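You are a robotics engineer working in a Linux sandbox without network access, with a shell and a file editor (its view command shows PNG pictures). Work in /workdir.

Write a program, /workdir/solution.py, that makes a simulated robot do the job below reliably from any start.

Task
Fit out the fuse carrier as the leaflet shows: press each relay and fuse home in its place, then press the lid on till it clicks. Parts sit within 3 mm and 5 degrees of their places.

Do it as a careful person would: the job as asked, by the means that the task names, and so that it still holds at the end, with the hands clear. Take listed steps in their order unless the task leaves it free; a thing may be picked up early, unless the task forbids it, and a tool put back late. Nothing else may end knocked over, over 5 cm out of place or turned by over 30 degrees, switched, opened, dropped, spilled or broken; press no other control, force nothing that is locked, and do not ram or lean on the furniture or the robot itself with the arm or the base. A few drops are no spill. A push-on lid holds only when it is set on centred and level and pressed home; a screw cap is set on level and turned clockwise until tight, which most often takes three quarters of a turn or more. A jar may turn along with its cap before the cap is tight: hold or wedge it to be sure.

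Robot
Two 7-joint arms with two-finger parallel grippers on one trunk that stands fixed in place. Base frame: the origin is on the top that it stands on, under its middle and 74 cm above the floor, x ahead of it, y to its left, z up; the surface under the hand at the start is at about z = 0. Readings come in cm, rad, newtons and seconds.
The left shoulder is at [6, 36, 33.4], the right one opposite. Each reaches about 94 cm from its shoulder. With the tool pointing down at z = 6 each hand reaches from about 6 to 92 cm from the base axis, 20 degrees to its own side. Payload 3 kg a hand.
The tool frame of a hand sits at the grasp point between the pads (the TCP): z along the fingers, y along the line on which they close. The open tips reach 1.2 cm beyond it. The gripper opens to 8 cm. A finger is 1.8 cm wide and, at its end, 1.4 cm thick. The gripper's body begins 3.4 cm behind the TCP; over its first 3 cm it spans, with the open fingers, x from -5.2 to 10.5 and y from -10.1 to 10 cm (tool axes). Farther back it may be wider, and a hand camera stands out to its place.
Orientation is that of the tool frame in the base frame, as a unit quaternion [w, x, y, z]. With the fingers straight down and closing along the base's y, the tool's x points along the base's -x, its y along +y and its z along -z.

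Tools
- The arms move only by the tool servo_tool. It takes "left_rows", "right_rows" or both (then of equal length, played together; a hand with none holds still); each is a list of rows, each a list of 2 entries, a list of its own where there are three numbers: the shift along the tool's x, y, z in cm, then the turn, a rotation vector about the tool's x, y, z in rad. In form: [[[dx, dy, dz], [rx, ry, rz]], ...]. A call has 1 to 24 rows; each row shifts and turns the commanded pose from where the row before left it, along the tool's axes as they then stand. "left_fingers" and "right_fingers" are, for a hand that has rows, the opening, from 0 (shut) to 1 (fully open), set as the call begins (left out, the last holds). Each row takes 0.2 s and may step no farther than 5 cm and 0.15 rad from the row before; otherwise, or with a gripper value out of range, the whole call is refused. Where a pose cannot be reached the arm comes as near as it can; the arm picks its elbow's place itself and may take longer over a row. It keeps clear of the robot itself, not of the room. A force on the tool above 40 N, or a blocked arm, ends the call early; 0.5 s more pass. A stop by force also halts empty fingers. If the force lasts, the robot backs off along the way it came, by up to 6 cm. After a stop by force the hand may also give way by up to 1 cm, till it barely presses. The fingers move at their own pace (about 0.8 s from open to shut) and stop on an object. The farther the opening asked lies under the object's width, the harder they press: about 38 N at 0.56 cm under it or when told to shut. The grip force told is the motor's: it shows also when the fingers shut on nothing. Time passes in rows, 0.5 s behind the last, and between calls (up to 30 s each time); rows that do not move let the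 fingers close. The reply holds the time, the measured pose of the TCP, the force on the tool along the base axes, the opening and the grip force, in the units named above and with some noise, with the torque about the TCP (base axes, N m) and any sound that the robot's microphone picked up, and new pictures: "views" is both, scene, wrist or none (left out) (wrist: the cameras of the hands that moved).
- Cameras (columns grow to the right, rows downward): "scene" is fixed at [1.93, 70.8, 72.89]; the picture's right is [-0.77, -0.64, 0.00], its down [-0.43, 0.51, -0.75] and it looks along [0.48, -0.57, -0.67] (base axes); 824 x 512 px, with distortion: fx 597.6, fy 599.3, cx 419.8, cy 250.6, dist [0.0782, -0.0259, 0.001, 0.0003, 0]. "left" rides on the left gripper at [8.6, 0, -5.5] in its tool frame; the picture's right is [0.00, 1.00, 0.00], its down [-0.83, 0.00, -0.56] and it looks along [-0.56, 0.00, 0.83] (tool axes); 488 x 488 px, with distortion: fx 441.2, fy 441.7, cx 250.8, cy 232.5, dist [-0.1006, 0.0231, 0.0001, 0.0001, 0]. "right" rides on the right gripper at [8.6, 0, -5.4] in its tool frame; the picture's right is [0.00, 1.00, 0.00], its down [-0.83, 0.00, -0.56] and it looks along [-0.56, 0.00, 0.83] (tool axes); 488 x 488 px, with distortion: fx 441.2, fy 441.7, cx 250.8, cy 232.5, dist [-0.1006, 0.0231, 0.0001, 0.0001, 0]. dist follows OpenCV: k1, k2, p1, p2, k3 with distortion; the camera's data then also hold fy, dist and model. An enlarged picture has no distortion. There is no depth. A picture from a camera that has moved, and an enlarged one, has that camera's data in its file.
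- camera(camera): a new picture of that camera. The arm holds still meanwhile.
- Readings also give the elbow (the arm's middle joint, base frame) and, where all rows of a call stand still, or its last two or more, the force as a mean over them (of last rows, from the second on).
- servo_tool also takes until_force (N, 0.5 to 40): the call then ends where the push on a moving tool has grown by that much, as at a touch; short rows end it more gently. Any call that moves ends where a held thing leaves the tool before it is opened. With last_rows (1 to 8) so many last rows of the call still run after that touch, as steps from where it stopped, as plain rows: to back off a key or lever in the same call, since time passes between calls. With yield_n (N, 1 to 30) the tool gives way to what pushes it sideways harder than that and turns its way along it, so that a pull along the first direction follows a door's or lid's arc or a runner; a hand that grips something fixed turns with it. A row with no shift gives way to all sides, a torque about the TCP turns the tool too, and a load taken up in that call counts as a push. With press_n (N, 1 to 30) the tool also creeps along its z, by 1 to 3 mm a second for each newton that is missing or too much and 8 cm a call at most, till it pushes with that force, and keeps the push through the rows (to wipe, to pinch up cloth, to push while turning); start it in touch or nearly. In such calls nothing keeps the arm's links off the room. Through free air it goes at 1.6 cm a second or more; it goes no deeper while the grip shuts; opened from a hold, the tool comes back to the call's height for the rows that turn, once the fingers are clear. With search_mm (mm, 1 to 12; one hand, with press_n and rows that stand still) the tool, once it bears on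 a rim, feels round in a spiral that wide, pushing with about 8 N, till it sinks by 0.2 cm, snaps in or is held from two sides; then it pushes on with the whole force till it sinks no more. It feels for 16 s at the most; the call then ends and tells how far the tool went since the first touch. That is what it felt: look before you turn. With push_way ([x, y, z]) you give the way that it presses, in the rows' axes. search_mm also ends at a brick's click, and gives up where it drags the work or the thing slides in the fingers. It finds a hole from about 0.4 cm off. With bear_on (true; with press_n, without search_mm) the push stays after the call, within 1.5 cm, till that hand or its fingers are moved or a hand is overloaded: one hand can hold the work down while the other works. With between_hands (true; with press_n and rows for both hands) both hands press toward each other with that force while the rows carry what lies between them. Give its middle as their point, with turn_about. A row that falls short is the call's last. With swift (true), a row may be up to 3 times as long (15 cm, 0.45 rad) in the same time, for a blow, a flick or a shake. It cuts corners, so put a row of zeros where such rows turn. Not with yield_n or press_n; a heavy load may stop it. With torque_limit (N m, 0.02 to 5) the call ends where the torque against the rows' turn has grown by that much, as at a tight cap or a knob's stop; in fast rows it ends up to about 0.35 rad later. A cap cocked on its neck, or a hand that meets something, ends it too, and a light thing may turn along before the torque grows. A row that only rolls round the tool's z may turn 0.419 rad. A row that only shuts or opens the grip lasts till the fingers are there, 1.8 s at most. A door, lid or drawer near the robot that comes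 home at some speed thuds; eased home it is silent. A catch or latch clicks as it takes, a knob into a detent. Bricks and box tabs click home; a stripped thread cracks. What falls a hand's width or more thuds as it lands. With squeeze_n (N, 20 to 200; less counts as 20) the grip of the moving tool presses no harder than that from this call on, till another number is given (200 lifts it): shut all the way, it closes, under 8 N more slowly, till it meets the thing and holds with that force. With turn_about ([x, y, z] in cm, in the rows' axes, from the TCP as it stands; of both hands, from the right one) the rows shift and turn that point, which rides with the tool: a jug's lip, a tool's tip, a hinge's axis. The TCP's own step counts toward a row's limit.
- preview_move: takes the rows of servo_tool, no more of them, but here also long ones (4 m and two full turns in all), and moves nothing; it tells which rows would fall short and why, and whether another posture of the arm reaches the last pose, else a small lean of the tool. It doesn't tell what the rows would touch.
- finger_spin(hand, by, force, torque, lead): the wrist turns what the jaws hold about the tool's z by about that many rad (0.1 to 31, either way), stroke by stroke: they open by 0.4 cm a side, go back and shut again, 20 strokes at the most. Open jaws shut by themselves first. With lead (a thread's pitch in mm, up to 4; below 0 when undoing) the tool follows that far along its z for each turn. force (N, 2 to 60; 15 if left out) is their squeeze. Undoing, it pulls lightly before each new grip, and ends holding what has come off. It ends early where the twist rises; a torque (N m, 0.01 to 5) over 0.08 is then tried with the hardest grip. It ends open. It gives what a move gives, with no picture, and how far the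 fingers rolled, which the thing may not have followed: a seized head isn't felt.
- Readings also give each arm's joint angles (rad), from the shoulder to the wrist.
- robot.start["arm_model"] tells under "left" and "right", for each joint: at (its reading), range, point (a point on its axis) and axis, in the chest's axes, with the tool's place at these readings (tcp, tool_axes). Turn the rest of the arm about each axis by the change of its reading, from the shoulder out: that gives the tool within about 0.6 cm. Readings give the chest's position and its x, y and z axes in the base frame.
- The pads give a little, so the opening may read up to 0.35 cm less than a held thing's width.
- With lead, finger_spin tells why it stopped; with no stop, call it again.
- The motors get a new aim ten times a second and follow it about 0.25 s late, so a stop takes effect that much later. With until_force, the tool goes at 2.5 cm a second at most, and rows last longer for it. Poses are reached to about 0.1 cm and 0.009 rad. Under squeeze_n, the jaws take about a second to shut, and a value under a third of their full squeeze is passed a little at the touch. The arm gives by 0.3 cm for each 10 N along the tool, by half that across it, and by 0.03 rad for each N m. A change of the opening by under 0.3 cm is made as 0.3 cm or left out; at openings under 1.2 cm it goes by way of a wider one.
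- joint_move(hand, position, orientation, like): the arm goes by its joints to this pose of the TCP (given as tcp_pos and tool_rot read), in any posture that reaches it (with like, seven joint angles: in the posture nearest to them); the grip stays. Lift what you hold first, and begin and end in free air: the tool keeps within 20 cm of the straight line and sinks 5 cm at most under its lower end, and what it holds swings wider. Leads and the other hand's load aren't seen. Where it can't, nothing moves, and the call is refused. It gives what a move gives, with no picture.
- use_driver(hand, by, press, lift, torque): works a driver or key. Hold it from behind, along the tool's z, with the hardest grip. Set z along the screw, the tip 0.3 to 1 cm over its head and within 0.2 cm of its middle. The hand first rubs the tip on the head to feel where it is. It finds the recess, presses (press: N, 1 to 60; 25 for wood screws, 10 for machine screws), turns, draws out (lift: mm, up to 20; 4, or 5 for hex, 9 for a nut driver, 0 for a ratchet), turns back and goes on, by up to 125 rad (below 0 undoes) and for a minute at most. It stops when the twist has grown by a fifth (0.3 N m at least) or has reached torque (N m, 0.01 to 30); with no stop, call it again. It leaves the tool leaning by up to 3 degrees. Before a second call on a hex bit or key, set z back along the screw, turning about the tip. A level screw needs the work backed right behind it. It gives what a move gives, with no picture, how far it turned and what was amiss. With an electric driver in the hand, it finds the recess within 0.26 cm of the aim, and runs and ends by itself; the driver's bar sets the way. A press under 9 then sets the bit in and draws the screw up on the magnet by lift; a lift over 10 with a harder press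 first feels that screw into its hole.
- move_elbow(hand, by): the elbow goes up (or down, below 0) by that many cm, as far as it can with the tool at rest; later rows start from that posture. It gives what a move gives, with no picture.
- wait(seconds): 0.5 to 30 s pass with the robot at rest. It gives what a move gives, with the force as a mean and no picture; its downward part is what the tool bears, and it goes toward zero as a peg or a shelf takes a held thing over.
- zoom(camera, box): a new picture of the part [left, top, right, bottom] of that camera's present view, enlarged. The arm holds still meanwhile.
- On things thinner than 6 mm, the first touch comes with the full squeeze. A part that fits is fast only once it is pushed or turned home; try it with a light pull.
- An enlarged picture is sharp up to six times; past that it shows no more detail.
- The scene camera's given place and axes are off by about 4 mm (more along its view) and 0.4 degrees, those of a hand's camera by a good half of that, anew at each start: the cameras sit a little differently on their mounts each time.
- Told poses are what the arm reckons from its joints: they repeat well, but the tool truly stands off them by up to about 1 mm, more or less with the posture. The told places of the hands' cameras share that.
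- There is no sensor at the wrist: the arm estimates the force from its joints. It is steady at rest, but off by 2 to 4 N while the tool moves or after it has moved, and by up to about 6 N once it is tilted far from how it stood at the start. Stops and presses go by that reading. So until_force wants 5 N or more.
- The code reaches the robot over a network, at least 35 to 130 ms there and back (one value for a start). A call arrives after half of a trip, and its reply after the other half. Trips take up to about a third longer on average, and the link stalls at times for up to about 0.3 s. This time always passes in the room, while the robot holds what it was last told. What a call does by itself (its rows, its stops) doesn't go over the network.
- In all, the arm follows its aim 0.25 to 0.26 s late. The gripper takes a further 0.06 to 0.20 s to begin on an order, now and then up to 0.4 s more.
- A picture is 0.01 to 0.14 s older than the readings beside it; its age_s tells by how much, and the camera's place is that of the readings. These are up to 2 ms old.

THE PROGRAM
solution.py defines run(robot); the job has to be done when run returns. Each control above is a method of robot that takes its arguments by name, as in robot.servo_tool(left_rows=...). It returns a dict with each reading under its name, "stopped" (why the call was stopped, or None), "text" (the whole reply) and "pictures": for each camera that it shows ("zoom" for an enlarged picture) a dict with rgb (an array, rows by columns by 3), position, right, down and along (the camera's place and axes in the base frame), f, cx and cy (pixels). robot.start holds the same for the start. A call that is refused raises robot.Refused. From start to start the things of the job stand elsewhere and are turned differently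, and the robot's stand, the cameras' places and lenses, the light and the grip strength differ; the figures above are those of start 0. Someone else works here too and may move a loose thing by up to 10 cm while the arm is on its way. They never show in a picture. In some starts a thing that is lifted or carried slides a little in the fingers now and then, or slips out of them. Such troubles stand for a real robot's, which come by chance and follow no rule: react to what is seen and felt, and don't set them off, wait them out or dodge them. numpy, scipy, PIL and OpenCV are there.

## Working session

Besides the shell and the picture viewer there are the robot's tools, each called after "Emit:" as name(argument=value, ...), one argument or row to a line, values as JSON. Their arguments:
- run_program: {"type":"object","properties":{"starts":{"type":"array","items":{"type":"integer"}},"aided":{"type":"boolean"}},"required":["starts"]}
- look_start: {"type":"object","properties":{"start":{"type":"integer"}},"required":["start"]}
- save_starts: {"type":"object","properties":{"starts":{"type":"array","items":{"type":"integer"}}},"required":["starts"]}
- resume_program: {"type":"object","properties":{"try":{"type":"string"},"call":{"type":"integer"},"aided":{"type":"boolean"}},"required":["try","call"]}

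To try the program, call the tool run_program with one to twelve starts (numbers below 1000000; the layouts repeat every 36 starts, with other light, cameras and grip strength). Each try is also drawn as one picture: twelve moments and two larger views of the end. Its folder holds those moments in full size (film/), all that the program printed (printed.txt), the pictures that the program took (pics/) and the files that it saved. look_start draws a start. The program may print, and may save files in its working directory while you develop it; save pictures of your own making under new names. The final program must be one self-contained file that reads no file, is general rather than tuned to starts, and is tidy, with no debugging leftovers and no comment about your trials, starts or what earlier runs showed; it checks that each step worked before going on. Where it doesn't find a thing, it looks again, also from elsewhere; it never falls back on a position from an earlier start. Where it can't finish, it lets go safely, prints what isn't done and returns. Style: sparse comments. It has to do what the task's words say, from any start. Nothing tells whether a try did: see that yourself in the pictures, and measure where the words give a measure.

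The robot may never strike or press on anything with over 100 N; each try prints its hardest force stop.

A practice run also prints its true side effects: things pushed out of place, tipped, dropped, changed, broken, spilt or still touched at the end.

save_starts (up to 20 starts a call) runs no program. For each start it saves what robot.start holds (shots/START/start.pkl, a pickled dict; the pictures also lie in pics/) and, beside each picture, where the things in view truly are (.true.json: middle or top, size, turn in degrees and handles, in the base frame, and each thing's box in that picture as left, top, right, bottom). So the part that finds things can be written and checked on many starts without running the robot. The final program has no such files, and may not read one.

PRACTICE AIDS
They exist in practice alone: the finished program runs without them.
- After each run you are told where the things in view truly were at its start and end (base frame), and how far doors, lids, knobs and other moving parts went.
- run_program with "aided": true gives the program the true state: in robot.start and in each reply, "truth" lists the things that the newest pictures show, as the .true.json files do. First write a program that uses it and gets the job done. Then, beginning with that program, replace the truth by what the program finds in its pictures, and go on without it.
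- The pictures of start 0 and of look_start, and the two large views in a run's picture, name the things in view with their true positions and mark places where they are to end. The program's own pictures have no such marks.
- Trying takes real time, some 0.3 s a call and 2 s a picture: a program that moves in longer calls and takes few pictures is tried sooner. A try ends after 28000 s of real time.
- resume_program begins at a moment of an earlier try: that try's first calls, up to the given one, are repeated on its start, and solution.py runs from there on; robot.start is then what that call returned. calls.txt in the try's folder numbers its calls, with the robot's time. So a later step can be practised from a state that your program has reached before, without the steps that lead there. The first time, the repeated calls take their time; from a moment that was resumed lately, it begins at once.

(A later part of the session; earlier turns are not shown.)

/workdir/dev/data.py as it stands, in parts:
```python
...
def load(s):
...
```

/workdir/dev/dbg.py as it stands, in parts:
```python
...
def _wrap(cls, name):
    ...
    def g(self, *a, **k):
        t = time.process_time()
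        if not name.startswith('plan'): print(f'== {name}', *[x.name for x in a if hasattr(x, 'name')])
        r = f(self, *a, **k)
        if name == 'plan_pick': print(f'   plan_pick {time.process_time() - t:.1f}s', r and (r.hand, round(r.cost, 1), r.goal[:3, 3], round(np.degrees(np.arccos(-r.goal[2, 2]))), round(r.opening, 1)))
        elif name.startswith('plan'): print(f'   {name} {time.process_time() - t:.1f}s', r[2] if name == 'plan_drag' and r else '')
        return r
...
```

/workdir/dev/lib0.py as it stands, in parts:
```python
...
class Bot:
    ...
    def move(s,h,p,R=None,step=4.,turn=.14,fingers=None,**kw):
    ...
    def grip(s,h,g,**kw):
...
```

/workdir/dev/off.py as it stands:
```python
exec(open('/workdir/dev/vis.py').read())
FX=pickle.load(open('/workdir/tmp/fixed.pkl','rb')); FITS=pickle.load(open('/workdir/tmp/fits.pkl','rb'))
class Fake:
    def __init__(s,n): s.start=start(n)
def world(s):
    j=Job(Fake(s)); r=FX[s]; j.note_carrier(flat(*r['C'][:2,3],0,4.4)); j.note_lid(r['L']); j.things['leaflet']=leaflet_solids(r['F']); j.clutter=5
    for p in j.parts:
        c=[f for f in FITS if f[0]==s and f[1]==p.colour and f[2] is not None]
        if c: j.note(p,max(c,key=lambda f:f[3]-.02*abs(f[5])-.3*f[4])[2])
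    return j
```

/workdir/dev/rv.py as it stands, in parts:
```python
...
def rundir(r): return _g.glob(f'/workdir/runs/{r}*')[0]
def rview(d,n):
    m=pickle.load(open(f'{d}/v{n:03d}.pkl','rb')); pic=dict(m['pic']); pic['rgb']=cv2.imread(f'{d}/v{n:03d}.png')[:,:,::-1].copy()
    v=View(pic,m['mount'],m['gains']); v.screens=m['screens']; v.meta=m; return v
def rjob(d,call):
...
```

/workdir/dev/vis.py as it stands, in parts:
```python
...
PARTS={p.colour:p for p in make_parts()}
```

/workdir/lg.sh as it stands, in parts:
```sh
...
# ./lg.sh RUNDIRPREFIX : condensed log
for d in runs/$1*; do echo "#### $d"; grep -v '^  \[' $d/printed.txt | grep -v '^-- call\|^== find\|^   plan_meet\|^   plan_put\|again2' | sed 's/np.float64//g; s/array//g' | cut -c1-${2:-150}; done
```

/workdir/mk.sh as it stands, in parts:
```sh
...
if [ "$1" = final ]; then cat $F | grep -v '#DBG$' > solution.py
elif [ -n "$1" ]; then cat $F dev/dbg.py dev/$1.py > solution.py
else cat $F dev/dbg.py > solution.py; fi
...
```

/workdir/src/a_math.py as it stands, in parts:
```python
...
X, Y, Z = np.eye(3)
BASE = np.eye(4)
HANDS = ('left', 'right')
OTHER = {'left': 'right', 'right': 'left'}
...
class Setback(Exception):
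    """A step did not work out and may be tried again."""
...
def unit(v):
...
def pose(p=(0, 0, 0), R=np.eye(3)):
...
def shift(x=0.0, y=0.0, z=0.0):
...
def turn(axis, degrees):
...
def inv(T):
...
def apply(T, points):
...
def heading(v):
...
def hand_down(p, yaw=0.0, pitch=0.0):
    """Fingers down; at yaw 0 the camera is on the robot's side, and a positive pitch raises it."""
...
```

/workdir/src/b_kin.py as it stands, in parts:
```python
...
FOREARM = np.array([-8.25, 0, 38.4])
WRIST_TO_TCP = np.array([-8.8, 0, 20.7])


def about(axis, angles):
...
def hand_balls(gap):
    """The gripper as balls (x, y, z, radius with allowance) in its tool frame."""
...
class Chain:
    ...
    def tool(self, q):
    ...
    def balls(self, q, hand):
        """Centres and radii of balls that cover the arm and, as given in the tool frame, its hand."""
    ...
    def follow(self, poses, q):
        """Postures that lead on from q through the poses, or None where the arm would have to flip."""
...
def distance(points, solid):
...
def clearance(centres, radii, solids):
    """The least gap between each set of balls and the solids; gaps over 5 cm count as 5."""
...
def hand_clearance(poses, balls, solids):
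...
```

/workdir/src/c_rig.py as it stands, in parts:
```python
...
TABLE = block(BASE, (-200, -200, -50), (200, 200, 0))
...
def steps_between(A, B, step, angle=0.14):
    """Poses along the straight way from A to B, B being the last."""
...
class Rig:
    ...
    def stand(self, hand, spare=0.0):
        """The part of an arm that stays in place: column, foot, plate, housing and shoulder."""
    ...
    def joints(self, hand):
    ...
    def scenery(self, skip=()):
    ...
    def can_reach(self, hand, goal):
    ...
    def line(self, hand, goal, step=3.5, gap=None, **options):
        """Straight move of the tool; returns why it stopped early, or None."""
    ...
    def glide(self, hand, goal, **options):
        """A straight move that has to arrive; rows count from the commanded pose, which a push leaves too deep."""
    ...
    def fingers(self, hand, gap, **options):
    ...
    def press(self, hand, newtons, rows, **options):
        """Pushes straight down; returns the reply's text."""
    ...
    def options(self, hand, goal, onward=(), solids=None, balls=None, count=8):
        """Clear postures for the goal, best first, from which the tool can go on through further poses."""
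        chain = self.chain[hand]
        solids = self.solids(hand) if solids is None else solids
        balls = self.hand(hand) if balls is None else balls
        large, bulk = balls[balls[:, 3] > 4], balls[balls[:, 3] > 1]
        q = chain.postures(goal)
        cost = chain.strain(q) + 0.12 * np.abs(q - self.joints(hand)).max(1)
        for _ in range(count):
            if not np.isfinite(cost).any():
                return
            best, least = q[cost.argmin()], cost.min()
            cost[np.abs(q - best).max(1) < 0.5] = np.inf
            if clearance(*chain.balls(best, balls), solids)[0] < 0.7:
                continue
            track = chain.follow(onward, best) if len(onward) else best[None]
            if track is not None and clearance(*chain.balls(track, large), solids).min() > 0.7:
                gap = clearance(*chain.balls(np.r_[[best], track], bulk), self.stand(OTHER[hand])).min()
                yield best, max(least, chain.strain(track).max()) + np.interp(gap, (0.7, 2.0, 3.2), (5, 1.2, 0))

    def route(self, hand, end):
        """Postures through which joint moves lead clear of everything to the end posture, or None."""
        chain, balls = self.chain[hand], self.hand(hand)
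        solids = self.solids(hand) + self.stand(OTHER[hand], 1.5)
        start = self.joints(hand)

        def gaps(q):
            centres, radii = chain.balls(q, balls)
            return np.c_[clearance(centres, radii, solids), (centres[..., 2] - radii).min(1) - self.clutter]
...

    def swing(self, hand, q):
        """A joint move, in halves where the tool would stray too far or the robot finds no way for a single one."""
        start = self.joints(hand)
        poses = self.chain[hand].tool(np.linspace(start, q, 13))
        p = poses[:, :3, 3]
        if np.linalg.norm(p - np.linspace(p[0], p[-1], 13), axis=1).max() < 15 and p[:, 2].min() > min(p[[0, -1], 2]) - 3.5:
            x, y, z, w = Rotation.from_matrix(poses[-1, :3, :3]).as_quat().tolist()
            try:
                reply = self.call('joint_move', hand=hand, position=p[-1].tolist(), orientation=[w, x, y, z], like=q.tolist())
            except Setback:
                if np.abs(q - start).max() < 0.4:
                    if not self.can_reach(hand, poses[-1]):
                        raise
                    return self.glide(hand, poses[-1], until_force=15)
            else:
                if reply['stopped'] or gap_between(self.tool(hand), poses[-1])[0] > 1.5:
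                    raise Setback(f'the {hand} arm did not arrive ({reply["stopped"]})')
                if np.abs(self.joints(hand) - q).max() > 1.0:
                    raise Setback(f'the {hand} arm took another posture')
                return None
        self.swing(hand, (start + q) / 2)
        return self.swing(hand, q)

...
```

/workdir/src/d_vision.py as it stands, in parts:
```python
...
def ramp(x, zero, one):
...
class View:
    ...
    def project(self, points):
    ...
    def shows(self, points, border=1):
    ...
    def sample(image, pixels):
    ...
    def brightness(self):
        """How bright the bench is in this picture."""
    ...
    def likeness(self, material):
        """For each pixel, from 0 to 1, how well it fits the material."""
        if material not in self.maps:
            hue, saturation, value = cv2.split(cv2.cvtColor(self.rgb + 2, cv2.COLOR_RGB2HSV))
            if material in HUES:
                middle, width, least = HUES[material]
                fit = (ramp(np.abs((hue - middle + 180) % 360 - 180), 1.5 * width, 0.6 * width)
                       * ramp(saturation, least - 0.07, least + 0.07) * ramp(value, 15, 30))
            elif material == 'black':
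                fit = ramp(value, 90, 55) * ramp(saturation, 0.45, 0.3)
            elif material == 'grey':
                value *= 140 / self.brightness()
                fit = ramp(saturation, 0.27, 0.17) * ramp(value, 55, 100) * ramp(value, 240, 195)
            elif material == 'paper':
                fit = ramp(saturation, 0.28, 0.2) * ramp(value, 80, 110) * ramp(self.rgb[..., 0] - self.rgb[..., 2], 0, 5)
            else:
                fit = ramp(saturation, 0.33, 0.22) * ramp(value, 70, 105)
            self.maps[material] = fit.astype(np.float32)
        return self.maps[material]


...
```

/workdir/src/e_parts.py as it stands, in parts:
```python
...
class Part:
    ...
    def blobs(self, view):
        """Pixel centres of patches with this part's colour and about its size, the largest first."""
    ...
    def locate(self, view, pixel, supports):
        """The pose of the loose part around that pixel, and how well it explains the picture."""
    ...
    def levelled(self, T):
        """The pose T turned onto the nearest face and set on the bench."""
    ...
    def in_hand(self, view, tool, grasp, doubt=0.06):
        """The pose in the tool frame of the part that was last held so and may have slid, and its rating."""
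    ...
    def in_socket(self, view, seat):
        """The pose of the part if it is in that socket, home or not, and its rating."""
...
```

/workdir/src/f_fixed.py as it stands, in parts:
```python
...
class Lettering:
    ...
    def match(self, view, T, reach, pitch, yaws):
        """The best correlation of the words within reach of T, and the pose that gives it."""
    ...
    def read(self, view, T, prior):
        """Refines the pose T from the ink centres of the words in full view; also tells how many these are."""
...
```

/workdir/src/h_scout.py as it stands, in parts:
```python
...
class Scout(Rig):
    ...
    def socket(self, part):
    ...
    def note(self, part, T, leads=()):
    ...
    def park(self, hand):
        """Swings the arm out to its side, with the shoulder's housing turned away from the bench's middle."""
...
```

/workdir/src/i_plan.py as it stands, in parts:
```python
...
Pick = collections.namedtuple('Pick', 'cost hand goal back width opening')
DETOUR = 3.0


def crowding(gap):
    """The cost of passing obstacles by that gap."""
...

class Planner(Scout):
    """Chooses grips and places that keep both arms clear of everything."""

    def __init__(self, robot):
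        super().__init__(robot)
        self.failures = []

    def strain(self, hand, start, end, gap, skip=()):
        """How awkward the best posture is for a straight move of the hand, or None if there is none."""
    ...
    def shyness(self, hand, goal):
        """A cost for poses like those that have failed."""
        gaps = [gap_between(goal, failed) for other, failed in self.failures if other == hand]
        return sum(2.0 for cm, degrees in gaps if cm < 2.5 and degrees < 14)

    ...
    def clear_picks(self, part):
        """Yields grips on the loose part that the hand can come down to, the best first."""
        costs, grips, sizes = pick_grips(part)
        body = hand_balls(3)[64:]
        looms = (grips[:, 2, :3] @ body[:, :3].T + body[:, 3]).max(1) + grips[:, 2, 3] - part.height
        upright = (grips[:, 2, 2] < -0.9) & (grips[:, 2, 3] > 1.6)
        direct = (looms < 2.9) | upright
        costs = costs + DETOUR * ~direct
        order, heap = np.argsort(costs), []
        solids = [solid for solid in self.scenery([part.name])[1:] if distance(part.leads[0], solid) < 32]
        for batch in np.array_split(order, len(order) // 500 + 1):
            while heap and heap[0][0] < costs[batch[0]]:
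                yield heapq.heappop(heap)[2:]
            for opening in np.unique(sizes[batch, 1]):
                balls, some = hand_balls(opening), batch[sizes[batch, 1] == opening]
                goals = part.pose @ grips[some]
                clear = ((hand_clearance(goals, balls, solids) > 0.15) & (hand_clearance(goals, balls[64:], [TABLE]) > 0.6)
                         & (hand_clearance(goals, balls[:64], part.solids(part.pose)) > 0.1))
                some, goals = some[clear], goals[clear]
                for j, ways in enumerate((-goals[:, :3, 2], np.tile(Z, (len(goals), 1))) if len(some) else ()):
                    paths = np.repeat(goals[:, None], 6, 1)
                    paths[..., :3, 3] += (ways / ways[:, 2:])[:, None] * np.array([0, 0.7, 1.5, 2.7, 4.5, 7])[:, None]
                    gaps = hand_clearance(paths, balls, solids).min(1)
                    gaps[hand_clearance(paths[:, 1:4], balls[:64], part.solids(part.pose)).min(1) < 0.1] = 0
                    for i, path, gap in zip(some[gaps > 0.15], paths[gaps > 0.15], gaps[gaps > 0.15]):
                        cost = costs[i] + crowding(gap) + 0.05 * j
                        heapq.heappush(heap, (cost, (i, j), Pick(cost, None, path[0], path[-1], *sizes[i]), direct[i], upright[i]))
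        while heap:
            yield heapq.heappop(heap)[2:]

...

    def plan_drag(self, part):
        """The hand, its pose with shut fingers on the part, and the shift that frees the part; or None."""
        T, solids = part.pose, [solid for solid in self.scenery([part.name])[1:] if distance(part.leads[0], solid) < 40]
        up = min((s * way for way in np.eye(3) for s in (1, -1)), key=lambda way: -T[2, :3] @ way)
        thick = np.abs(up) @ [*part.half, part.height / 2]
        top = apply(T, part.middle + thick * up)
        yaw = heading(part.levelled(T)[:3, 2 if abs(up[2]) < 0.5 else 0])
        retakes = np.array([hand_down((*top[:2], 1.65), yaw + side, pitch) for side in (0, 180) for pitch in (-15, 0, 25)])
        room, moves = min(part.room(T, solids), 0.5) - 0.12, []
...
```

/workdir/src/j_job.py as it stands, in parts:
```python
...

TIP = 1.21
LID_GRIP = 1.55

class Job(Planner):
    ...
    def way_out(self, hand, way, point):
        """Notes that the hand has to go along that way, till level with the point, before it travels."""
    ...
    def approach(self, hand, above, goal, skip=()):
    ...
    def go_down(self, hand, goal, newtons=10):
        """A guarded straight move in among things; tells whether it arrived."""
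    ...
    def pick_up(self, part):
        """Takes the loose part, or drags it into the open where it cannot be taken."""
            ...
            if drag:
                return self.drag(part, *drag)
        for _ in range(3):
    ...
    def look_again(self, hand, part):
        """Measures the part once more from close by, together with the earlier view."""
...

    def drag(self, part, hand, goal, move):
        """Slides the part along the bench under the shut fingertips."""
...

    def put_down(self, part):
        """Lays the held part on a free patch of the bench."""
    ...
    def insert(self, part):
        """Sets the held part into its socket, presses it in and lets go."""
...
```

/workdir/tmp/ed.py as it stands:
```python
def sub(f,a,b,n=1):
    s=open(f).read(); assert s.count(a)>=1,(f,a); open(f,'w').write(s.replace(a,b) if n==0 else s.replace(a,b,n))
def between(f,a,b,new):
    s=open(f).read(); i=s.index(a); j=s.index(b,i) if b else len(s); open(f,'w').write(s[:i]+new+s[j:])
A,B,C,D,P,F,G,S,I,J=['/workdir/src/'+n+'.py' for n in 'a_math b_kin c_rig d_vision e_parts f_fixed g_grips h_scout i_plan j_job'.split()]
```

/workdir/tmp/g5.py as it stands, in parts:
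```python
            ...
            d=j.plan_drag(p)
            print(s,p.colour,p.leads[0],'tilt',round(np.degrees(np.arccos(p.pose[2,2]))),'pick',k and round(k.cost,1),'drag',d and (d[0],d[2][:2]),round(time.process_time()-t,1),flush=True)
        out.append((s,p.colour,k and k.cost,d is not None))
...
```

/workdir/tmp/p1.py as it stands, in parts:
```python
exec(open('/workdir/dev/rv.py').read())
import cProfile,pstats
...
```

```bash
cd /workdir && cp -r src tmp/src_ctx4 && python - <<'X'
exec(open('tmp/ed.py').read())
between(I,"    def plan_drag(self, part):",None,'''    def drag_moves(self, part, solids):
        """Shifts along the bench, by direction and length, and the cost of ending there; it is infinite where the part is blocked."""
        shifts = np.array([[pose(turn(Z, angle)[:3, 0] * length) for length in np.arange(1, 22.1, 1.5)] for angle in range(0, 360, 15)])
        room = hand_clearance(shifts @ part.pose, np.c_[part.skin, np.zeros(len(part.skin))], solids)
        free = np.minimum.accumulate(room, 1) > min(part.room(part.pose, solids), 0.5) - 0.12
        lying = part.levelled(part.pose)
        yaw = heading(lying[:3, 2 if abs(lying[2, 2]) < 0.5 else 0])
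        retakes = np.array([hand_down((*part.leads[0][:2], 1.65), yaw + side, pitch) for side in (0, 180) for pitch in (-15, 0, 25)])
        ease = (hand_clearance(shifts[free][:, None] @ retakes, hand_balls(4.5), solids) - [0, 0.1, 0.3, 0.1, 0.1, 0.3]).max(1)
        moves, costs = shifts[free][:, :3, 3], np.full(free.shape, np.inf)
        costs[free] = (np.interp(ease, (-3, 0.3, 0.6, 1.2, 2.4), (16, 9, 3, 1, 0)) + 0.15 * np.linalg.norm(moves, axis=1)
                       + np.maximum(8 - (part.leads[0] + moves)[:, 0], 0) + 0.3 * crowding(room[free]))
        costs[:, 0] += 6
        return shifts, costs - 0.3 * np.minimum(room[:, :1], 1)

    def drag_grips(self, part, solids):
        """Poses with the shut fingertips on the part, and poses above from which to come down to them, with costs; the best first."""
        T, sizes = part.pose, np.array([*part.half, part.height / 2])
        up = np.abs(T[2, :3]).argmax()
        top = part.middle + np.sign(T[2, up]) * sizes * BASE[up, :3]
        offsets = [0 * Z] + [s * 0.55 * sizes * BASE[i, :3] for i in range(3) if i != up for s in (1, -1)]
        angles = list(itertools.product(range(0, 360, 10), (0, -8, -16, -24, 15, 25, 35, 45), (0, -15, 15)))
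        tips = np.array([hand_down(0 * Z, yaw, pitch) @ turn(X, lean) @ shift(0.8 * np.sign(pitch), -1.2 * np.sign(lean), -TIP)
                         for yaw, pitch, lean in angles])
        goals = np.concatenate([pose(apply(T, top + offset)) @ tips for offset in offsets])
        costs = np.concatenate([np.abs(angles) @ [0, 0.03, 0.1] + 1.2 * np.linalg.norm(offset) for offset in offsets])
        sunk = shift(z=2 * sizes[up] - apply(T, top)[2]) @ goals
        clear = (hand_clearance(goals, hand_balls(0), solids) > 0.2) & (hand_clearance(sunk, hand_balls(0)[64:], [TABLE]) > 0.5)
        goals, costs, found = goals[clear], costs[clear], []
        for extra, ways in ((0, np.tile(Z, (len(goals), 1))), (0.1, -goals[:, :3, 2])) if clear.any() else ():
            paths = descents(goals, ways)
            gaps = hand_clearance(paths, hand_balls(0), solids).min(1)
            found += [(cost + extra + crowding(gap), path[0], path[-1]) for cost, gap, path in zip(costs, gaps, paths) if gap > 0.2]
        return sorted(found, key=lambda choice: choice[0])

    def plan_drag(self, part):
        """The best way to slide the part into the open under the shut fingertips, or None."""
        solids = [solid for solid in self.scenery([part.name])[1:] if distance(part.leads[0], solid) < 48]
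        shifts, ends = self.drag_moves(part, solids)
        free, best, tried = np.isfinite(ends), None, set()
        for cost, goal, back in self.drag_grips(part, solids):
            key = tuple(goal[:3, :3].round(2).ravel())
            if not free.any() or len(tried) > 150 or (best and cost + ends.min() > best.cost - 0.4):
                break
            hands = [hand for hand in HANDS if key not in tried and self.strain(hand, back, goal, 0, [part.name]) is not None]
            tried.add(key)
            if not hands:
                continue
            gaps = np.zeros(free.shape)
            gaps[free] = hand_clearance(shifts[free] @ goal, hand_balls(0), solids)
            gaps = np.minimum.accumulate(gaps, 1)
            costs = np.where(gaps > 0.2, cost + ends + 0.5 * crowding(gaps), np.inf)
            for i in np.argsort(costs.min(1))[:3]:
                end, total = shifts[i, costs[i].argmin()] @ goal, costs[i].min()
                if total > (best.cost if best else 99) or hand_clearance(descents(end[None], Z[None]), hand_balls(0), solids).min() < 0.2:
                    continue
                onward = steps_between(back, goal, 3) + steps_between(goal, end, 3) + [shift(z=7) @ end]
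                for hand in hands:
                    for _, strain in itertools.islice(self.options(hand, back, onward, solids, hand_balls(0), count=4), 1):
                        drag = Drag(total + strain + self.shyness(hand, goal), hand, goal, back, end[:3, 3] - goal[:3, 3])
                        best = drag if not best or drag.cost < best.cost else best
        return best
''')
sub(I,"DETOUR = 3.0\n","Drag = collections.namedtuple('Drag', 'cost hand goal back move')\nDETOUR = 3.0\n")
sub(I,"class Planner(Scout):",'''def descents(goals, ways):
    """For each goal, poses along its way up from it, the last being 7 cm higher."""
    paths = np.repeat(goals[:, None], 6, 1)
    paths[..., :3, 3] += (ways / ways[:, 2:])[:, None] * np.array([0, 0.7, 1.5, 2.7, 4.5, 7])[:, None]
    return paths


class Planner(Scout):''')
sub(I,'''                    paths = np.repeat(goals[:, None], 6, 1)
                    paths[..., :3, 3] += (ways / ways[:, 2:])[:, None] * np.array([0, 0.7, 1.5, 2.7, 4.5, 7])[:, None]
''','''                    paths = descents(goals, ways)
''')
sub(I,'''        return sum(2.0 for cm, degrees in gaps if cm < 2.5 and degrees < 14)''','''        return sum(0.2 + 2.3 * np.exp(-(degrees / 16) ** 2) for cm, degrees in gaps if cm < 2.5)''')
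sub(J,"TIP = 1.21\n","")
sub(B,"WRIST_TO_TCP = np.array([-8.8, 0, 20.7])\n","WRIST_TO_TCP = np.array([-8.8, 0, 20.7])\nTIP = 1.21\n")
sub(C,'''                gap = clearance(*chain.balls(np.r_[[best], track], bulk), self.stand(OTHER[hand])).min()
                yield best, max(least, chain.strain(track).max()) + np.interp(gap, (0.7, 2.0, 3.2), (5, 1.2, 0))
''','''                centres, radii = chain.balls(np.r_[[best], track], bulk)
                gap = min(clearance(centres, radii, self.stand(OTHER[hand])).min(),
                          clearance(centres[:, -len(bulk):], bulk[:, 3], self.stand(hand)).min() + 0.5)
                yield best, max(least, chain.strain(track).max()) + np.interp(gap, (0.7, 1.5, 2.0, 3.2), (9, 5, 1.2, 0))
''')
between(J,"    def drag(self, part, hand, goal, move):","    def put_down(",'''    def drag(self, part, plan):
        """Slides the part along the bench under the shut fingertips."""
        hand, before = plan.hand, part.leads[0]
        self.park(OTHER[hand])
        self.fingers(hand, 0)
        self.approach(hand, plan.back, plan.goal, [part.name])
        self.look_again(hand, part)
        goal, back = (pose((part.leads[0] - before) * [1, 1, 0]) @ T for T in (plan.goal, plan.back))
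        self.glide(hand, back)
        self.failures.append((hand, goal))
        self.go_down(hand, pose((back - goal)[:3, 3] / 14) @ goal)
        self.press(hand, 7, 4)
        if abs(self.tool(hand)[2, 3] - goal[2, 3]) > 0.7:
            raise Setback(f'the fingers did not land on the {part.name}')
        end = pose(plan.move) @ self.tool(hand)
        if not self.can_reach(hand, end):
            raise Setback(f'the {hand} arm cannot drag the {part.name} that way')
        self.way_out(hand, Z, back[:3, 3])
        self.note(part, None, [part.leads[0] + plan.move, part.leads[0]])
        self.line(hand, end, step=max(0.5, np.linalg.norm(plan.move) / 23), press_n=7, push_way=(-end[2, :3]).tolist())

''')
sub(J,"                return self.drag(part, *drag)","                return self.drag(part, drag)")
sub('dev/dbg.py',"r[2] if name == 'plan_drag' and r else ''","(r.hand, round(r.cost, 1), r.move, r.goal[:3, 2]) if name == 'plan_drag' and r else ''")
sub('tmp/g5.py',"d and (d[0],d[2][:2])","d and (d.hand,round(float(d.cost),1),d.move[:2],d.goal[:3,2])")
X
(timeout 560 python tmp/g5.py 0 > tmp/o0.txt 2>&1 &  timeout 560 python tmp/g5.py 1 > tmp/o1.txt 2>&1; wait); sort -n tmp/o0.txt tmp/o1.txt | sed 's/np.float64//g; s/array//g'
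```

```text
1 red [47.63 -8.15  0.44] tilt 89 pick None drag ('right', 13.4, ([ 6.76, -1.81]), ([-0.24,  0.09, -0.97])) 0.5
2 orange [ 29.09 -11.73   1.05] tilt 86 pick None drag ('left', 4.8, ([-5.75, -9.96]), ([-0.22,  0.13, -0.97])) 0.9
2 red [ 15.78 -13.53   0.41] tilt 90 pick None drag ('left', 1.2, ([-6.06, -3.5 ]), ([ 0., -0., -1.])) 5.3
3 orange [ 34.33 -23.14   0.45] tilt 90 pick 8.2 drag ('left', 2.0, ([5.5, 0. ]), ([ 0.,  0., -1.])) 1.8
3 red [ 11.35 -20.86   0.44] tilt 90 pick 9.1 drag ('left', 1.9, ([1.04, 3.86]), ([-0.09, -0.26, -0.96])) 3.1
5 green [27.12  2.91  1.99] tilt 90 pick None drag ('right', 2.0, ([-9.96,  5.75]), ([ 0.,  0., -1.])) 4.0
5 orange [ 12.26 -24.59   0.46] tilt 90 pick None drag ('left', 5.5, ([ 0., 10.]), ([-0.63, -0.37, -0.68])) 6.8
7 green [ 12.4  -19.54   1.84] tilt 84 pick 12.7 drag ('left', 9.8, ([-8.66,  5.  ]), ([-0.14, -0.24, -0.96])) 7.0
7 orange [  2.2  -19.2    0.45] tilt 89 pick 9.5 drag ('right', 6.9, ([6.06, 3.5 ]), ([ 0.61, -0.35, -0.71])) 5.0
7 red [ 24.04 -29.29   0.41] tilt 90 pick 10.5 drag ('left', 2.2, ([ 2.17, -1.25]), ([ 0., -0., -1.])) 7.4
9 blue [32.19  4.43  0.82] tilt 73 pick 9.1 drag ('right', 2.1, ([1.81, 6.76]), ([ 0.,  0., -1.])) 2.2
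9 orange [ 16.9  -41.29   0.43] tilt 90 pick None drag ('right', 7.4, ([ 5.  , -8.66]), ([-0.57,  0.46, -0.68])) 0.8
9 red [ 15.85 -24.85   0.43] tilt 90 pick None drag ('left', 2.4, ([0. , 8.5]), ([-0.14, -0.38, -0.91])) 2.5
10 grey [27.87 12.93  2.01] tilt 90 pick None drag ('right', 1.9, ([-9.96,  5.75]), ([ 0.,  0., -1.])) 3.8
11 green [37.46 -2.66  1.69] tilt 90 pick None drag ('right', 4.6, ([  5.69, -21.25]), ([-0.,  0., -1.])) 3.3
13 orange [9.43 0.7  0.43] tilt 90 pick None drag ('right', 5.2, ([2.2 , 8.21]), ([-0.35, -0.5 , -0.79])) 0.7
13 red [25.95 -8.76  0.75] tilt 78 pick None drag ('left', 2.3, ([ 5.  , -8.66]), ([ 0., -0., -1.])) 2.7
14 blue [40.65  0.64  0.45] tilt 90 pick None drag ('right', 3.8, ([ 0. , 17.5]), ([-0.25, -0.04, -0.97])) 0.5
14 orange [ 24.54 -33.35   0.44] tilt 90 pick 8.3 drag ('left', 0.9, ([2.5, 0. ]), ([-0.24, -0.14, -0.96])) 3.9
15 red [22.28  5.5   0.72] tilt 90 pick None drag ('right', 3.2, ([-5.75,  9.96]), ([ 0.,  0., -1.])) 1.1
16 grey [28.01 23.2   2.02] tilt 90 pick None drag ('right', 2.7, ([9.19, 9.19]), ([ 0.,  0., -1.])) 4.2
17 red [38.09 -3.59  0.75] tilt 82 pick None drag ('right', 4.4, ([ 0., 22.]), ([-0.26,  0.  , -0.97])) 0.8
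19 orange [37.26 -4.92  0.85] tilt 85 pick None drag ('left', 2.5, ([ 1.81, -6.76]), ([ 0.,  0., -1.])) 1.2
20 blue [35.68 -1.72  0.42] tilt 90 pick None drag ('left', 4.5, ([ -0. , -17.5]), ([-0.24, -0.09, -0.97])) 0.6
21 blue [9.33 3.78 0.45] tilt 90 pick None drag ('right', 3.1, ([1.42, 5.31]), ([-0.54,  0.2 , -0.82])) 0.6
22 blue [ 37.45 -11.26   0.74] tilt 88 pick None drag ('left', 3.8, ([  2.98, -11.11]), ([-0.26,  0.  , -0.97])) 0.7
22 grey [20.61 26.73  1.41] tilt 90 pick 9.8 drag ('right', 1.6, ([6.01, 6.01]), ([-0.07,  0.12, -0.99])) 4.9
22 red [ 21.75 -16.57   0.66] tilt 94 pick 9.6 drag ('left', 1.6, ([-6.76,  1.81]), ([ 0.,  0., -1.])) 2.5
24 blue [ 37.72 -13.51   0.72] tilt 90 pick None drag ('left', 3.9, ([ 0., 10.]), ([-0.26,  0.  , -0.97])) 0.7
24 orange [ 22.51 -21.44   0.75] tilt 89 pick None drag ('left', 3.8, ([-9.96,  5.75]), ([ 0.,  0., -1.])) 1.9
24 red [ 37.77 -34.33   0.42] tilt 90 pick 12.4 drag ('left', 1.4, ([-5.5,  0. ]), ([ 0.,  0., -1.])) 3.5
25 blue [ 21.79 -16.67   1.02] tilt 90 pick None drag ('left', 3.9, ([  3.36, -12.56]), ([ 0.,  0., -1.])) 2.1
27 blue [  2.29 -14.74   0.43] tilt 90 pick 9.0 drag ('left', 2.1, ([6.76, 1.81]), ([-0.09, -0.24, -0.97])) 4.4
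27 green [10.16 25.02  1.4 ] tilt 90 pick 10.3 drag ('left', 7.3, ([ 3.89, -3.89]), ([ 0.12,  0.72, -0.68])) 5.5
29 orange [22.29  4.8   0.7 ] tilt 91 pick None drag ('right', 3.3, ([-9.66,  2.59]), ([ 0.26, -0.  , -0.97])) 1.5
30 grey [11.34 22.57  1.4 ] tilt 90 pick 15.0 drag ('right', 2.1, ([-0., -7.]), ([-0.14,  0.38, -0.91])) 4.6
30 red [  7.76 -24.43   0.42] tilt 90 pick 14.4 drag ('left', 8.2, ([0., 4.]), ([-0.46, -0.57, -0.68])) 2.1
31 blue [ 22.42 -10.94   0.77] tilt 81 pick None drag ('left', 2.1, ([-7.36, -4.25]), ([ 0., -0., -1.])) 1.2
33 orange [14.26 -8.71  0.45] tilt 90 pick None drag ('left', 2.4, ([-6.06, -3.5 ]), ([-0.,  0., -1.])) 2.4
33 red [  8.35 -16.63   0.45] tilt 89 pick 10.1 drag ('left', 0.7, ([0.65, 2.41]), ([-0., -0., -1.])) 5.7
34 blue [32.52 -5.52  0.74] tilt 87 pick None drag ('left', 5.3, ([ 3.36, 12.56]), ([-0.42,  0.  , -0.91])) 0.6
34 green [17.38 -3.84  1.68] tilt 85 pick None drag ('right', 3.8, ([-7.25, 12.56]), ([-0.21, -0.18, -0.96])) 8.1
35 orange [42.11 -2.56  0.46] tilt 89 pick None drag ('right', 4.3, ([-1.42, -5.31]), ([ 0.,  0., -1.])) 0.5
```

```bash
cd /workdir && cat > dev/reg.py <<'X'
exec(open('/workdir/dev/rv.py').read())
import re,os
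def reports(pat):
    """yields (dir, n, tag, pkl, true centre or None, true tilt)"""
    for d in sorted(_g.glob(f'/workdir/runs/{pat}')):
        for l in open(d+'/printed.txt'):
            m=re.match(r'\s+#(\d+) (\w+) (\w+) r(\S+) \[(.*?)\] tilt (\d+)(?: \| err \[(.*?)\] tilt (\d+))?',l)
            if not m: continue
            n,tag=int(m[1]),m[2]; f=f'{d}/r{n:03d}_{tag}.pkl'
            if not os.path.exists(f) or not os.path.exists(f'{d}/v{n:03d}.png'): continue
            c=np.array(m[5].split(),float); tr=None if m[7] is None else c-np.array(m[7].split(),float)
            yield d,n,tag,pickle.load(open(f,'rb')),tr,m[8] and int(m[8])
_S={}
def supports(d):
    if d not in _S:
        c=sorted(_g.glob(d+'/s*.pkl'))[0]; _S[d]=rjob(d,int(c[-8:-4])).supports()
    return _S[d]
def centre(p,T): return apply(T,[0,0,(p.height-p.pins)/2])
def tilt(T): return round(np.degrees(np.arccos(T[2,2])))
X
cat > tmp/r1.py <<'X'
exec(open('/workdir/dev/reg.py').read())
# normalised value of grey faces
for d,n,tag,r,tr,tt in reports('02[13]*'):
    if r['colour']!='grey' or tr is None or tag=='again2': continue
    p=PARTS['grey']; T=r['T']
    if np.linalg.norm(centre(p,T)-tr)>0.3: continue
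    v=rview(d,n); pts,ar,mat=p.shape.faces; eye=apply(inv(T),v.eye); out=[]
    for nrm in (X,-X,Y,-Y,Z):
        s=(mat=='grey')&(unit(ar)@nrm>0.9)&(((eye-pts)*ar).sum(1)>0)
        if not s.any(): continue
        w=apply(T,pts[s]); ok=v.shows(w)
        if ok.sum()<8 or unit(eye)@nrm<0.2: continue
        c=v.sample(v.rgb,v.project(w[ok])[None])[0]; val=np.median(c.max(1)); sat=np.median(1-c.min(1)/c.max(1))
        out.append(f'nz{T[2,:3]@nrm:+.1f}: {val:3.0f} {val*140/v.brightness():3.0f} s{sat:.2f}')
    print(d[-10:],n,tag,f"{r['rating']:.2f} b{v.brightness():.0f}",' | '.join(out))
X
python tmp/r1.py | awk 'NR%2==0' | head -50
```

```text
021_start0 35 examine 0.90 b125 nz-0.0:  81  91 s0.07 | nz+1.0: 147 165 s0.09
021_start0 38 examine 0.95 b126 nz-0.0:  98 108 s0.11 | nz+1.0: 149 165 s0.09
021_start0 40 held 0.74 b157 nz+1.0: 150 133 s0.05
021_start0 42 offer 0.79 b132 nz+0.0:  66  70 s0.02 | nz+1.0: 142 151 s0.08
021_start0 44 held 1.18 b129 nz+0.0: 104 113 s0.05 | nz+1.0:  88  95 s0.06
021_start0 111 seated 0.38 b153 nz+0.0:  40  37 s0.08 | nz+1.0: 147 134 s0.09
023_start3 40 examine 0.72 b140 nz+0.0:  67  68 s0.13 | nz+1.0: 166 166 s0.06
023_start3 42 held 0.53 b127 nz+1.0:  87  96 s0.08 | nz-0.0: 117 130 s0.02
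023_start3 45 again 0.85 b107 nz+1.0: 114 149 s0.08
023_start3 48 offer 0.85 b139 nz+0.0:  78  78 s0.07 | nz+0.9: 174 175 s0.08
023_start3 50 held 0.09 b188 nz+0.0:  89  66 s0.04 | nz+1.0:  72  53 s0.06
023_start3 52 held 0.07 b172 nz+0.0:  81  66 s0.04 | nz+1.0:  65  53 s0.06
023_start3 54 held 0.10 b191 nz+0.0:  91  67 s0.05 | nz+1.0:  73  54 s0.06
023_start3 56 held 0.10 b190 nz+0.0:  90  66 s0.04 | nz+1.0:  73  54 s0.06
023_start3 59 again 0.53 b115 nz-0.0:  50  61 s0.04 | nz+1.0: 116 141 s0.07
023_start3 68 examine 0.70 b122 nz-0.0:  67  76 s0.08 | nz+1.0: 140 161 s0.07
023_start3 70 held 0.42 b120 nz+0.0:  69  81 s0.02 | nz+1.0:  54  62 s0.07
023_start3 73 again 0.81 b111 nz-0.0:  70  88 s0.03 | nz+1.0: 114 143 s0.08
023_start3 76 examine 0.89 b110 nz-0.0:  86 110 s0.04 | nz+1.0: 125 160 s0.08
023_start3 78 held 1.00 b106 nz+0.0:  75  99 s0.03 | nz+1.0:  62  82 s0.05
023_start3 81 again 0.97 b107 nz-0.0:  78 102 s0.02 | nz+1.0: 118 153 s0.07
023_start3 87 examine 0.79 b119 nz-0.0:  75  88 s0.08 | nz+1.0: 129 152 s0.08
023_start3 90 examine 0.85 b105 nz+1.0: 125 166 s0.09
023_start3 92 held 0.74 b118 nz+1.0: 113 134 s0.01
023_start3 97 again 0.93 b114 nz+1.0: 137 167 s0.08
023_start3 99 held 0.44 b72 nz+0.3: 110 213 s0.04
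023_start3 101 held 1.14 b130 nz+0.0: 119 129 s0.03 | nz+1.0: 100 108 s0.06
023_start3 104 seated 0.47 b131 nz+0.0:  48  51 s0.03 | nz+1.0: 124 133 s0.08
023_start5 10 examine 0.82 b129 nz+0.0:  87  94 s0.06 | nz+1.0: 149 161 s0.09 | nz-0.0:  68  73 s0.17
023_start9 34 examine 1.04 b128 nz+1.0: 140 153 s0.06
023_start9 36 again 0.80 b131 nz+1.0: 153 163 s0.06
023_start9 38 held 0.98 b142 nz+0.5: 110 108 s0.06 | nz+0.9: 165 163 s0.10
023_start9 40 held 0.58 b120 nz-0.0:  66  77 s0.02 | nz+0.9:  68  79 s0.02
023_start9 42 held 0.05 b155 nz+0.0:  67  60 s0.01 | nz+1.0:  72  65 s0.04
023_start9 44 held 0.04 b153 nz+0.0:  66  60 s0.01 | nz+1.0:  71  65 s0.04
023_start9 46 held 0.06 b160 nz+0.0:  69  61 s0.01 | nz+1.0:  75  66 s0.04
023_start9 49 examine 0.81 b130 nz+1.0: 146 157 s0.06
023_start9 52 examine 0.69 b123 nz+1.0: 129 148 s0.06 | nz+0.0:  65  74 s0.06
023_start9 54 held 0.36 b125 nz+1.0: 118 132 s0.02
023_start9 56 offer 0.79 b124 nz-0.0:  66  75 s0.04 | nz+1.0: 128 145 s0.05
023_start9 60 seated 0.73 b115 nz-0.0:  68  83 s0.04 | nz+1.0: 116 141 s0.05
```

```bash
cd /workdir && cat > tmp/r2.py <<'X'
exec(open('/workdir/dev/reg.py').read())
pat,cols=sys.argv[1],sys.argv[2].split(',')
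out={}
for d,n,tag,r,tr,tt in reports(pat):
    if r['colour'] not in cols or tr is None or tag in('again2','offer','again'): continue
    p=PARTS[r['colour']]; v=rview(d,n)
    if tag=='examine':
        bl=sorted(p.blobs(v),key=lambda q:np.linalg.norm(q-244))[:1]
        if not bl: out.setdefault(tag,[]).append(f'{d[-2:]}#{n} noblob' if np.linalg.norm(centre(p,r['T'])-tr)<3 else ''); continue
        T,ra=p.locate(v,bl[0],supports(d))
    elif tag=='held':
        g,ra=p.in_hand(v,v.meta['tool'],r['grasp']); T=v.meta['tool']@g
    else: T,ra=p.in_socket(v,r['T'])
    e=np.linalg.norm(centre(p,T)-tr); bad=e>0.45 or abs(tilt(T)-tt)>8
    out.setdefault(tag,[]).append(f"{d[-2:]}#{n} {r['rating']:.2f}>{ra:.2f}"+(f' BAD({e:.1f},{tilt(T)}/{tt})' if bad else ''))
for k,v in out.items(): print(k,'; '.join(v))
X
python - <<'X'
exec(open('tmp/ed.py').read())
sub(D,"fit = ramp(saturation, 0.27, 0.17) * ramp(value, 55, 100) * ramp(value, 240, 195)","fit = ramp(saturation, 0.27, 0.17) * np.interp(value, (32, 55, 100, 195, 240), (0, 0.5, 1, 1, 0.3))")
X
time python tmp/r2.py '02[13]*' grey
```

```text
examine t0#24 0.07>0.14 BAD(10.8,90/90); t0#25 0.76>0.83; t0#35 0.90>0.92; t0#38 0.95>0.93; t3#22 0.08>0.39 BAD(18.7,0/90); t3#23 0.18>0.31 BAD(28.8,90/90); t3#24 0.11>0.22 BAD(22.6,0/90); t3#34 0.35>0.37 BAD(37.5,90/90); t3#36 0.95>0.94; t3#40 0.72>0.80; t3#44 0.93>0.95; t3#58 0.73>0.85; t3#62 0.42>0.78; t3#68 0.70>0.81; t3#72 0.85>0.91; t3#76 0.89>0.92; t3#80 0.85>0.88; t3#84 0.46>0.87; t3#87 0.79>0.86; t3#90 0.85>0.86; t3#95 0.29>0.46 BAD(7.7,77/90); t3#96 0.77>0.79; t5#10 0.82>0.89; t9#13 0.62>0.63 BAD(20.0,90/90); t9#24 0.77>0.81; t9#34 1.04>1.03; t9#49 0.81>0.85; t9#52 0.69>0.82
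held t0#40 0.74>0.74; t0#41 0.46>0.52; t0#43 0.53>0.83; t0#44 1.18>1.15; t3#42 0.53>0.62; t3#46 0.78>0.76; t3#47 0.27>0.28; t3#49 0.82>0.98; t3#50 0.09>0.62; t3#51 0.06>0.58; t3#52 0.07>0.59; t3#53 0.07>0.60; t3#54 0.10>0.62; t3#55 0.09>0.61; t3#56 0.10>0.62; t3#60 0.31>0.75; t3#64 0.45>0.45 BAD(0.7,97/0); t3#65 0.33>0.33 BAD(0.8,22/67); t3#70 0.42>0.79; t3#74 0.65>0.91; t3#78 1.00>1.06; t3#82 0.95>1.03; t3#92 0.74>0.72; t3#98 0.75>0.79; t3#99 0.44>0.47; t3#101 1.14>1.10; t3#102 0.61>0.89; t9#37 0.98>1.02; t9#38 0.98>1.00; t9#40 0.58>0.85; t9#41 0.06>0.57; t9#42 0.05>0.57; t9#43 0.05>0.56; t9#44 0.04>0.56; t9#45 0.08>0.59; t9#46 0.06>0.58; t9#47 0.03>0.55; t9#54 0.36>0.34; t9#55 0.18>0.22; t9#57 0.62>0.86; t9#58 0.83>0.77
seated t0#46 1.07>1.02; t0#111 0.38>0.45; t3#104 0.47>0.66; t3#160 0.40>0.59; t9#60 0.73>0.83
real	0m19.828s
user	0m19.497s
sys	0m0.604s
```

```bash
cd /workdir && python - <<'X'
exec(open('tmp/ed.py').read())
# --- low routes with a load
sub(C,"cost = chain.strain(q) + 0.12 * np.abs(q - self.joints(hand)).max(1)","cost = chain.strain(q) + (0.35 if len(self.load[hand]) else 0.12) * np.abs(q - self.joints(hand)).max(1)")
between(C,"    def route(self, hand, end):","    def swing(",'''    def waypoints(self, hand, start, end):
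        """Postures that may serve on the way between two others."""
        chain, nodes = self.chain[hand], []
        poses = chain.tool([start, end])
        for q, T, other in zip((start, end), poses, poses[::-1]):
            for way, length in itertools.product((Z, -T[:3, 2], unit((30, 0, 45) - T[:3, 3])), (6, 14, 26)):
                track = chain.follow(steps_between(T, pose(way * length) @ T, 4), q)
                nodes += [] if track is None else [track[-1]]
            for height in (4, 9):
                for goal in steps_between(shift(z=height) @ T, shift(z=height) @ other, 15, 0.8):
                    postures = chain.postures(goal)
                    nodes += sorted(postures, key=lambda p: np.abs(p - q).sum() + chain.strain(p))[:1]
        for q1, q2, q7 in itertools.product((-0.7, 0.1, 0.9), (-0.9, -0.4), (start[6], end[6])):
            nodes.append([q1, q2, 0, 1.6 - q2 * 1.2, 0, 1.3, q7])
        rng = np.random.default_rng(0)
        scattered = start + rng.random((40, 7)) * (end - start) + rng.normal(0, 0.3, (40, 7)) - [0, 0.25, 0, 0, 0, 0, 0]
        return np.clip(np.r_[nodes, scattered], chain.low + 0.1, chain.high - 0.1)

    def route(self, hand, end):
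        """Postures through which joint moves lead clear of everything to the end posture, or None. A load is carried low."""
        chain, balls = self.chain[hand], self.hand(hand)
        solids = self.solids(hand) + self.stand(OTHER[hand], 1.5)
        start = self.joints(hand)
        ceiling = chain.tool([start, end])[:, 2, 3].max() + 5 if len(self.load[hand]) else np.inf

        def gaps(q):
            centres, radii = chain.balls(q, balls)
            return np.c_[clearance(centres, radii, solids), (centres[..., 2] - radii).min(1) - self.clutter]

        def is_clear(a, b):
            along = gaps(np.linspace(a, b, 3 + int(np.abs(b - a).max() / 0.04)))
            return (along.min(0) > np.minimum(np.minimum(along[0], along[-1]) - 0.3, 2.0)).all()

        def overshoot(a, b):
            q = np.linspace(a, b, 5)
            return np.maximum(chain.tool(q)[:, 2, 3].reshape(q.shape[:-1]).max(0) - ceiling, 0)

        if overshoot(start, end) < 3 and is_clear(start, end):
            return [end]
        nodes = self.waypoints(hand, start, end)
        nodes = np.r_[[start, end], nodes[gaps(nodes).min(1) > 2.5]]
        length, checked = np.abs(nodes[:, None] - nodes).max(2) + 0.5 + 0.15 * overshoot(nodes[:, None], nodes[None]), set()
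        for _ in range(150):
            before = dijkstra(length, indices=0, return_predecessors=True)[1]
            if before[1] < 0:
                break
            way = [1]
            while way[0]:
                way.insert(0, before[way[0]])
            for edge in zip(way, way[1:]):
                if edge not in checked and not is_clear(*nodes[list(edge)]):
                    length[edge] = np.inf
                    break
                checked.add(edge)
            else:
                return list(nodes[way[1:]])
        return None

''')
sub(C,'''                    postures = chain.postures(goal)
                    nodes += sorted(postures, key=lambda p: np.abs(p - q).sum() + chain.strain(p))[:1]
''','''                    postures = chain.postures(goal)
                    nodes += list(postures[np.argsort(np.abs(postures - q).sum(1) + chain.strain(postures))[:1]])
''')
X
cat > tmp/r3.py <<'X'
exec(open('/workdir/dev/rv.py').read())
d=rundir('023_start3')
j=rjob(d,900); h=j.holder
goal=j.carrier@j.lid_home@inv(j.grasp); above=shift(z=6.5)@goal
print(j.joints(h), heading(j.tool(h)[:3,0]),heading(goal[:3,0]))
for q,s in j.options(h,above,steps_between(above,goal,3)):
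    t=time.process_time(); w=j.route(h,q); print(q,round(s,2),round(time.process_time()-t,1))
    if w:
        a=j.joints(h)
        for b in w: print('    ',j.chain[h].tool(b)[0][:3,3],'max z',j.chain[h].tool(np.linspace(a,b,9))[:,2,3].max().round()); a=b
j=rjob(d,409); p=j.held; grip=inv(j.grasp); goal=j.socket(p)@grip
print(grip[:3,3],heading(goal[:3,0]),hand_clearance(np.array([shift(z=z) @ goal for z in (0, 1, 2.5, 4.5)]),hand_balls(j.width+.3),j.scenery([p.name])),[j.strain(h,shift(z=4.5)@goal,goal,2.8,[p.name]) for h in HANDS])
X
python tmp/r3.py
```

```text
[ 0.85  0.99  0.59  1.22 -0.55  1.09 -3.23] -89.67554758548599 90.29604216037224
[ 1.22  0.19 -0.02  2.34  0.01  0.61 -0.38] 1.05 0.1
     [ 28.09 -23.65  18.25] max z 18.0
     [ 25.08 -11.98  15.53] max z 18.0
[ 0.65  0.22  0.53  2.34 -0.19  0.62 -0.24] 1.13 0.0
     [ 25.08 -11.98  15.53] max z 16.0
[ 1.77  0.22 -0.57  2.34  0.2   0.62 -0.52] 1.14 0.2
     [ 28.09 -23.65  23.25] max z 23.0
     [ 25.08 -11.98  15.53] max z 23.0
[ 0.13  0.39  1.05  2.32 -0.54  0.7   0.  ] 1.39 0.0
     [ 25.08 -11.98  15.53] max z 18.0
[ 2.27  0.4  -1.06  2.31  0.55  0.7  -0.76] 1.44 0.5
     [ 28.09 -23.65  23.25] max z 23.0
     [ 26.59 -17.81  23.89] max z 24.0
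     [ 25.08 -11.98  15.53] max z 24.0
[-0.15  0.86  1.38  2.26 -1.06  1.02  0.32] 1.77 0.2
     [ 29.6  -29.48  22.61] max z 23.0
     [ 25.08 -11.98  15.53] max z 23.0
[0.   0.02 1.56] 90.10541322831453 [0.35 1.35 2.3  3.17] [np.float64(0.37572966663385676), None]
```

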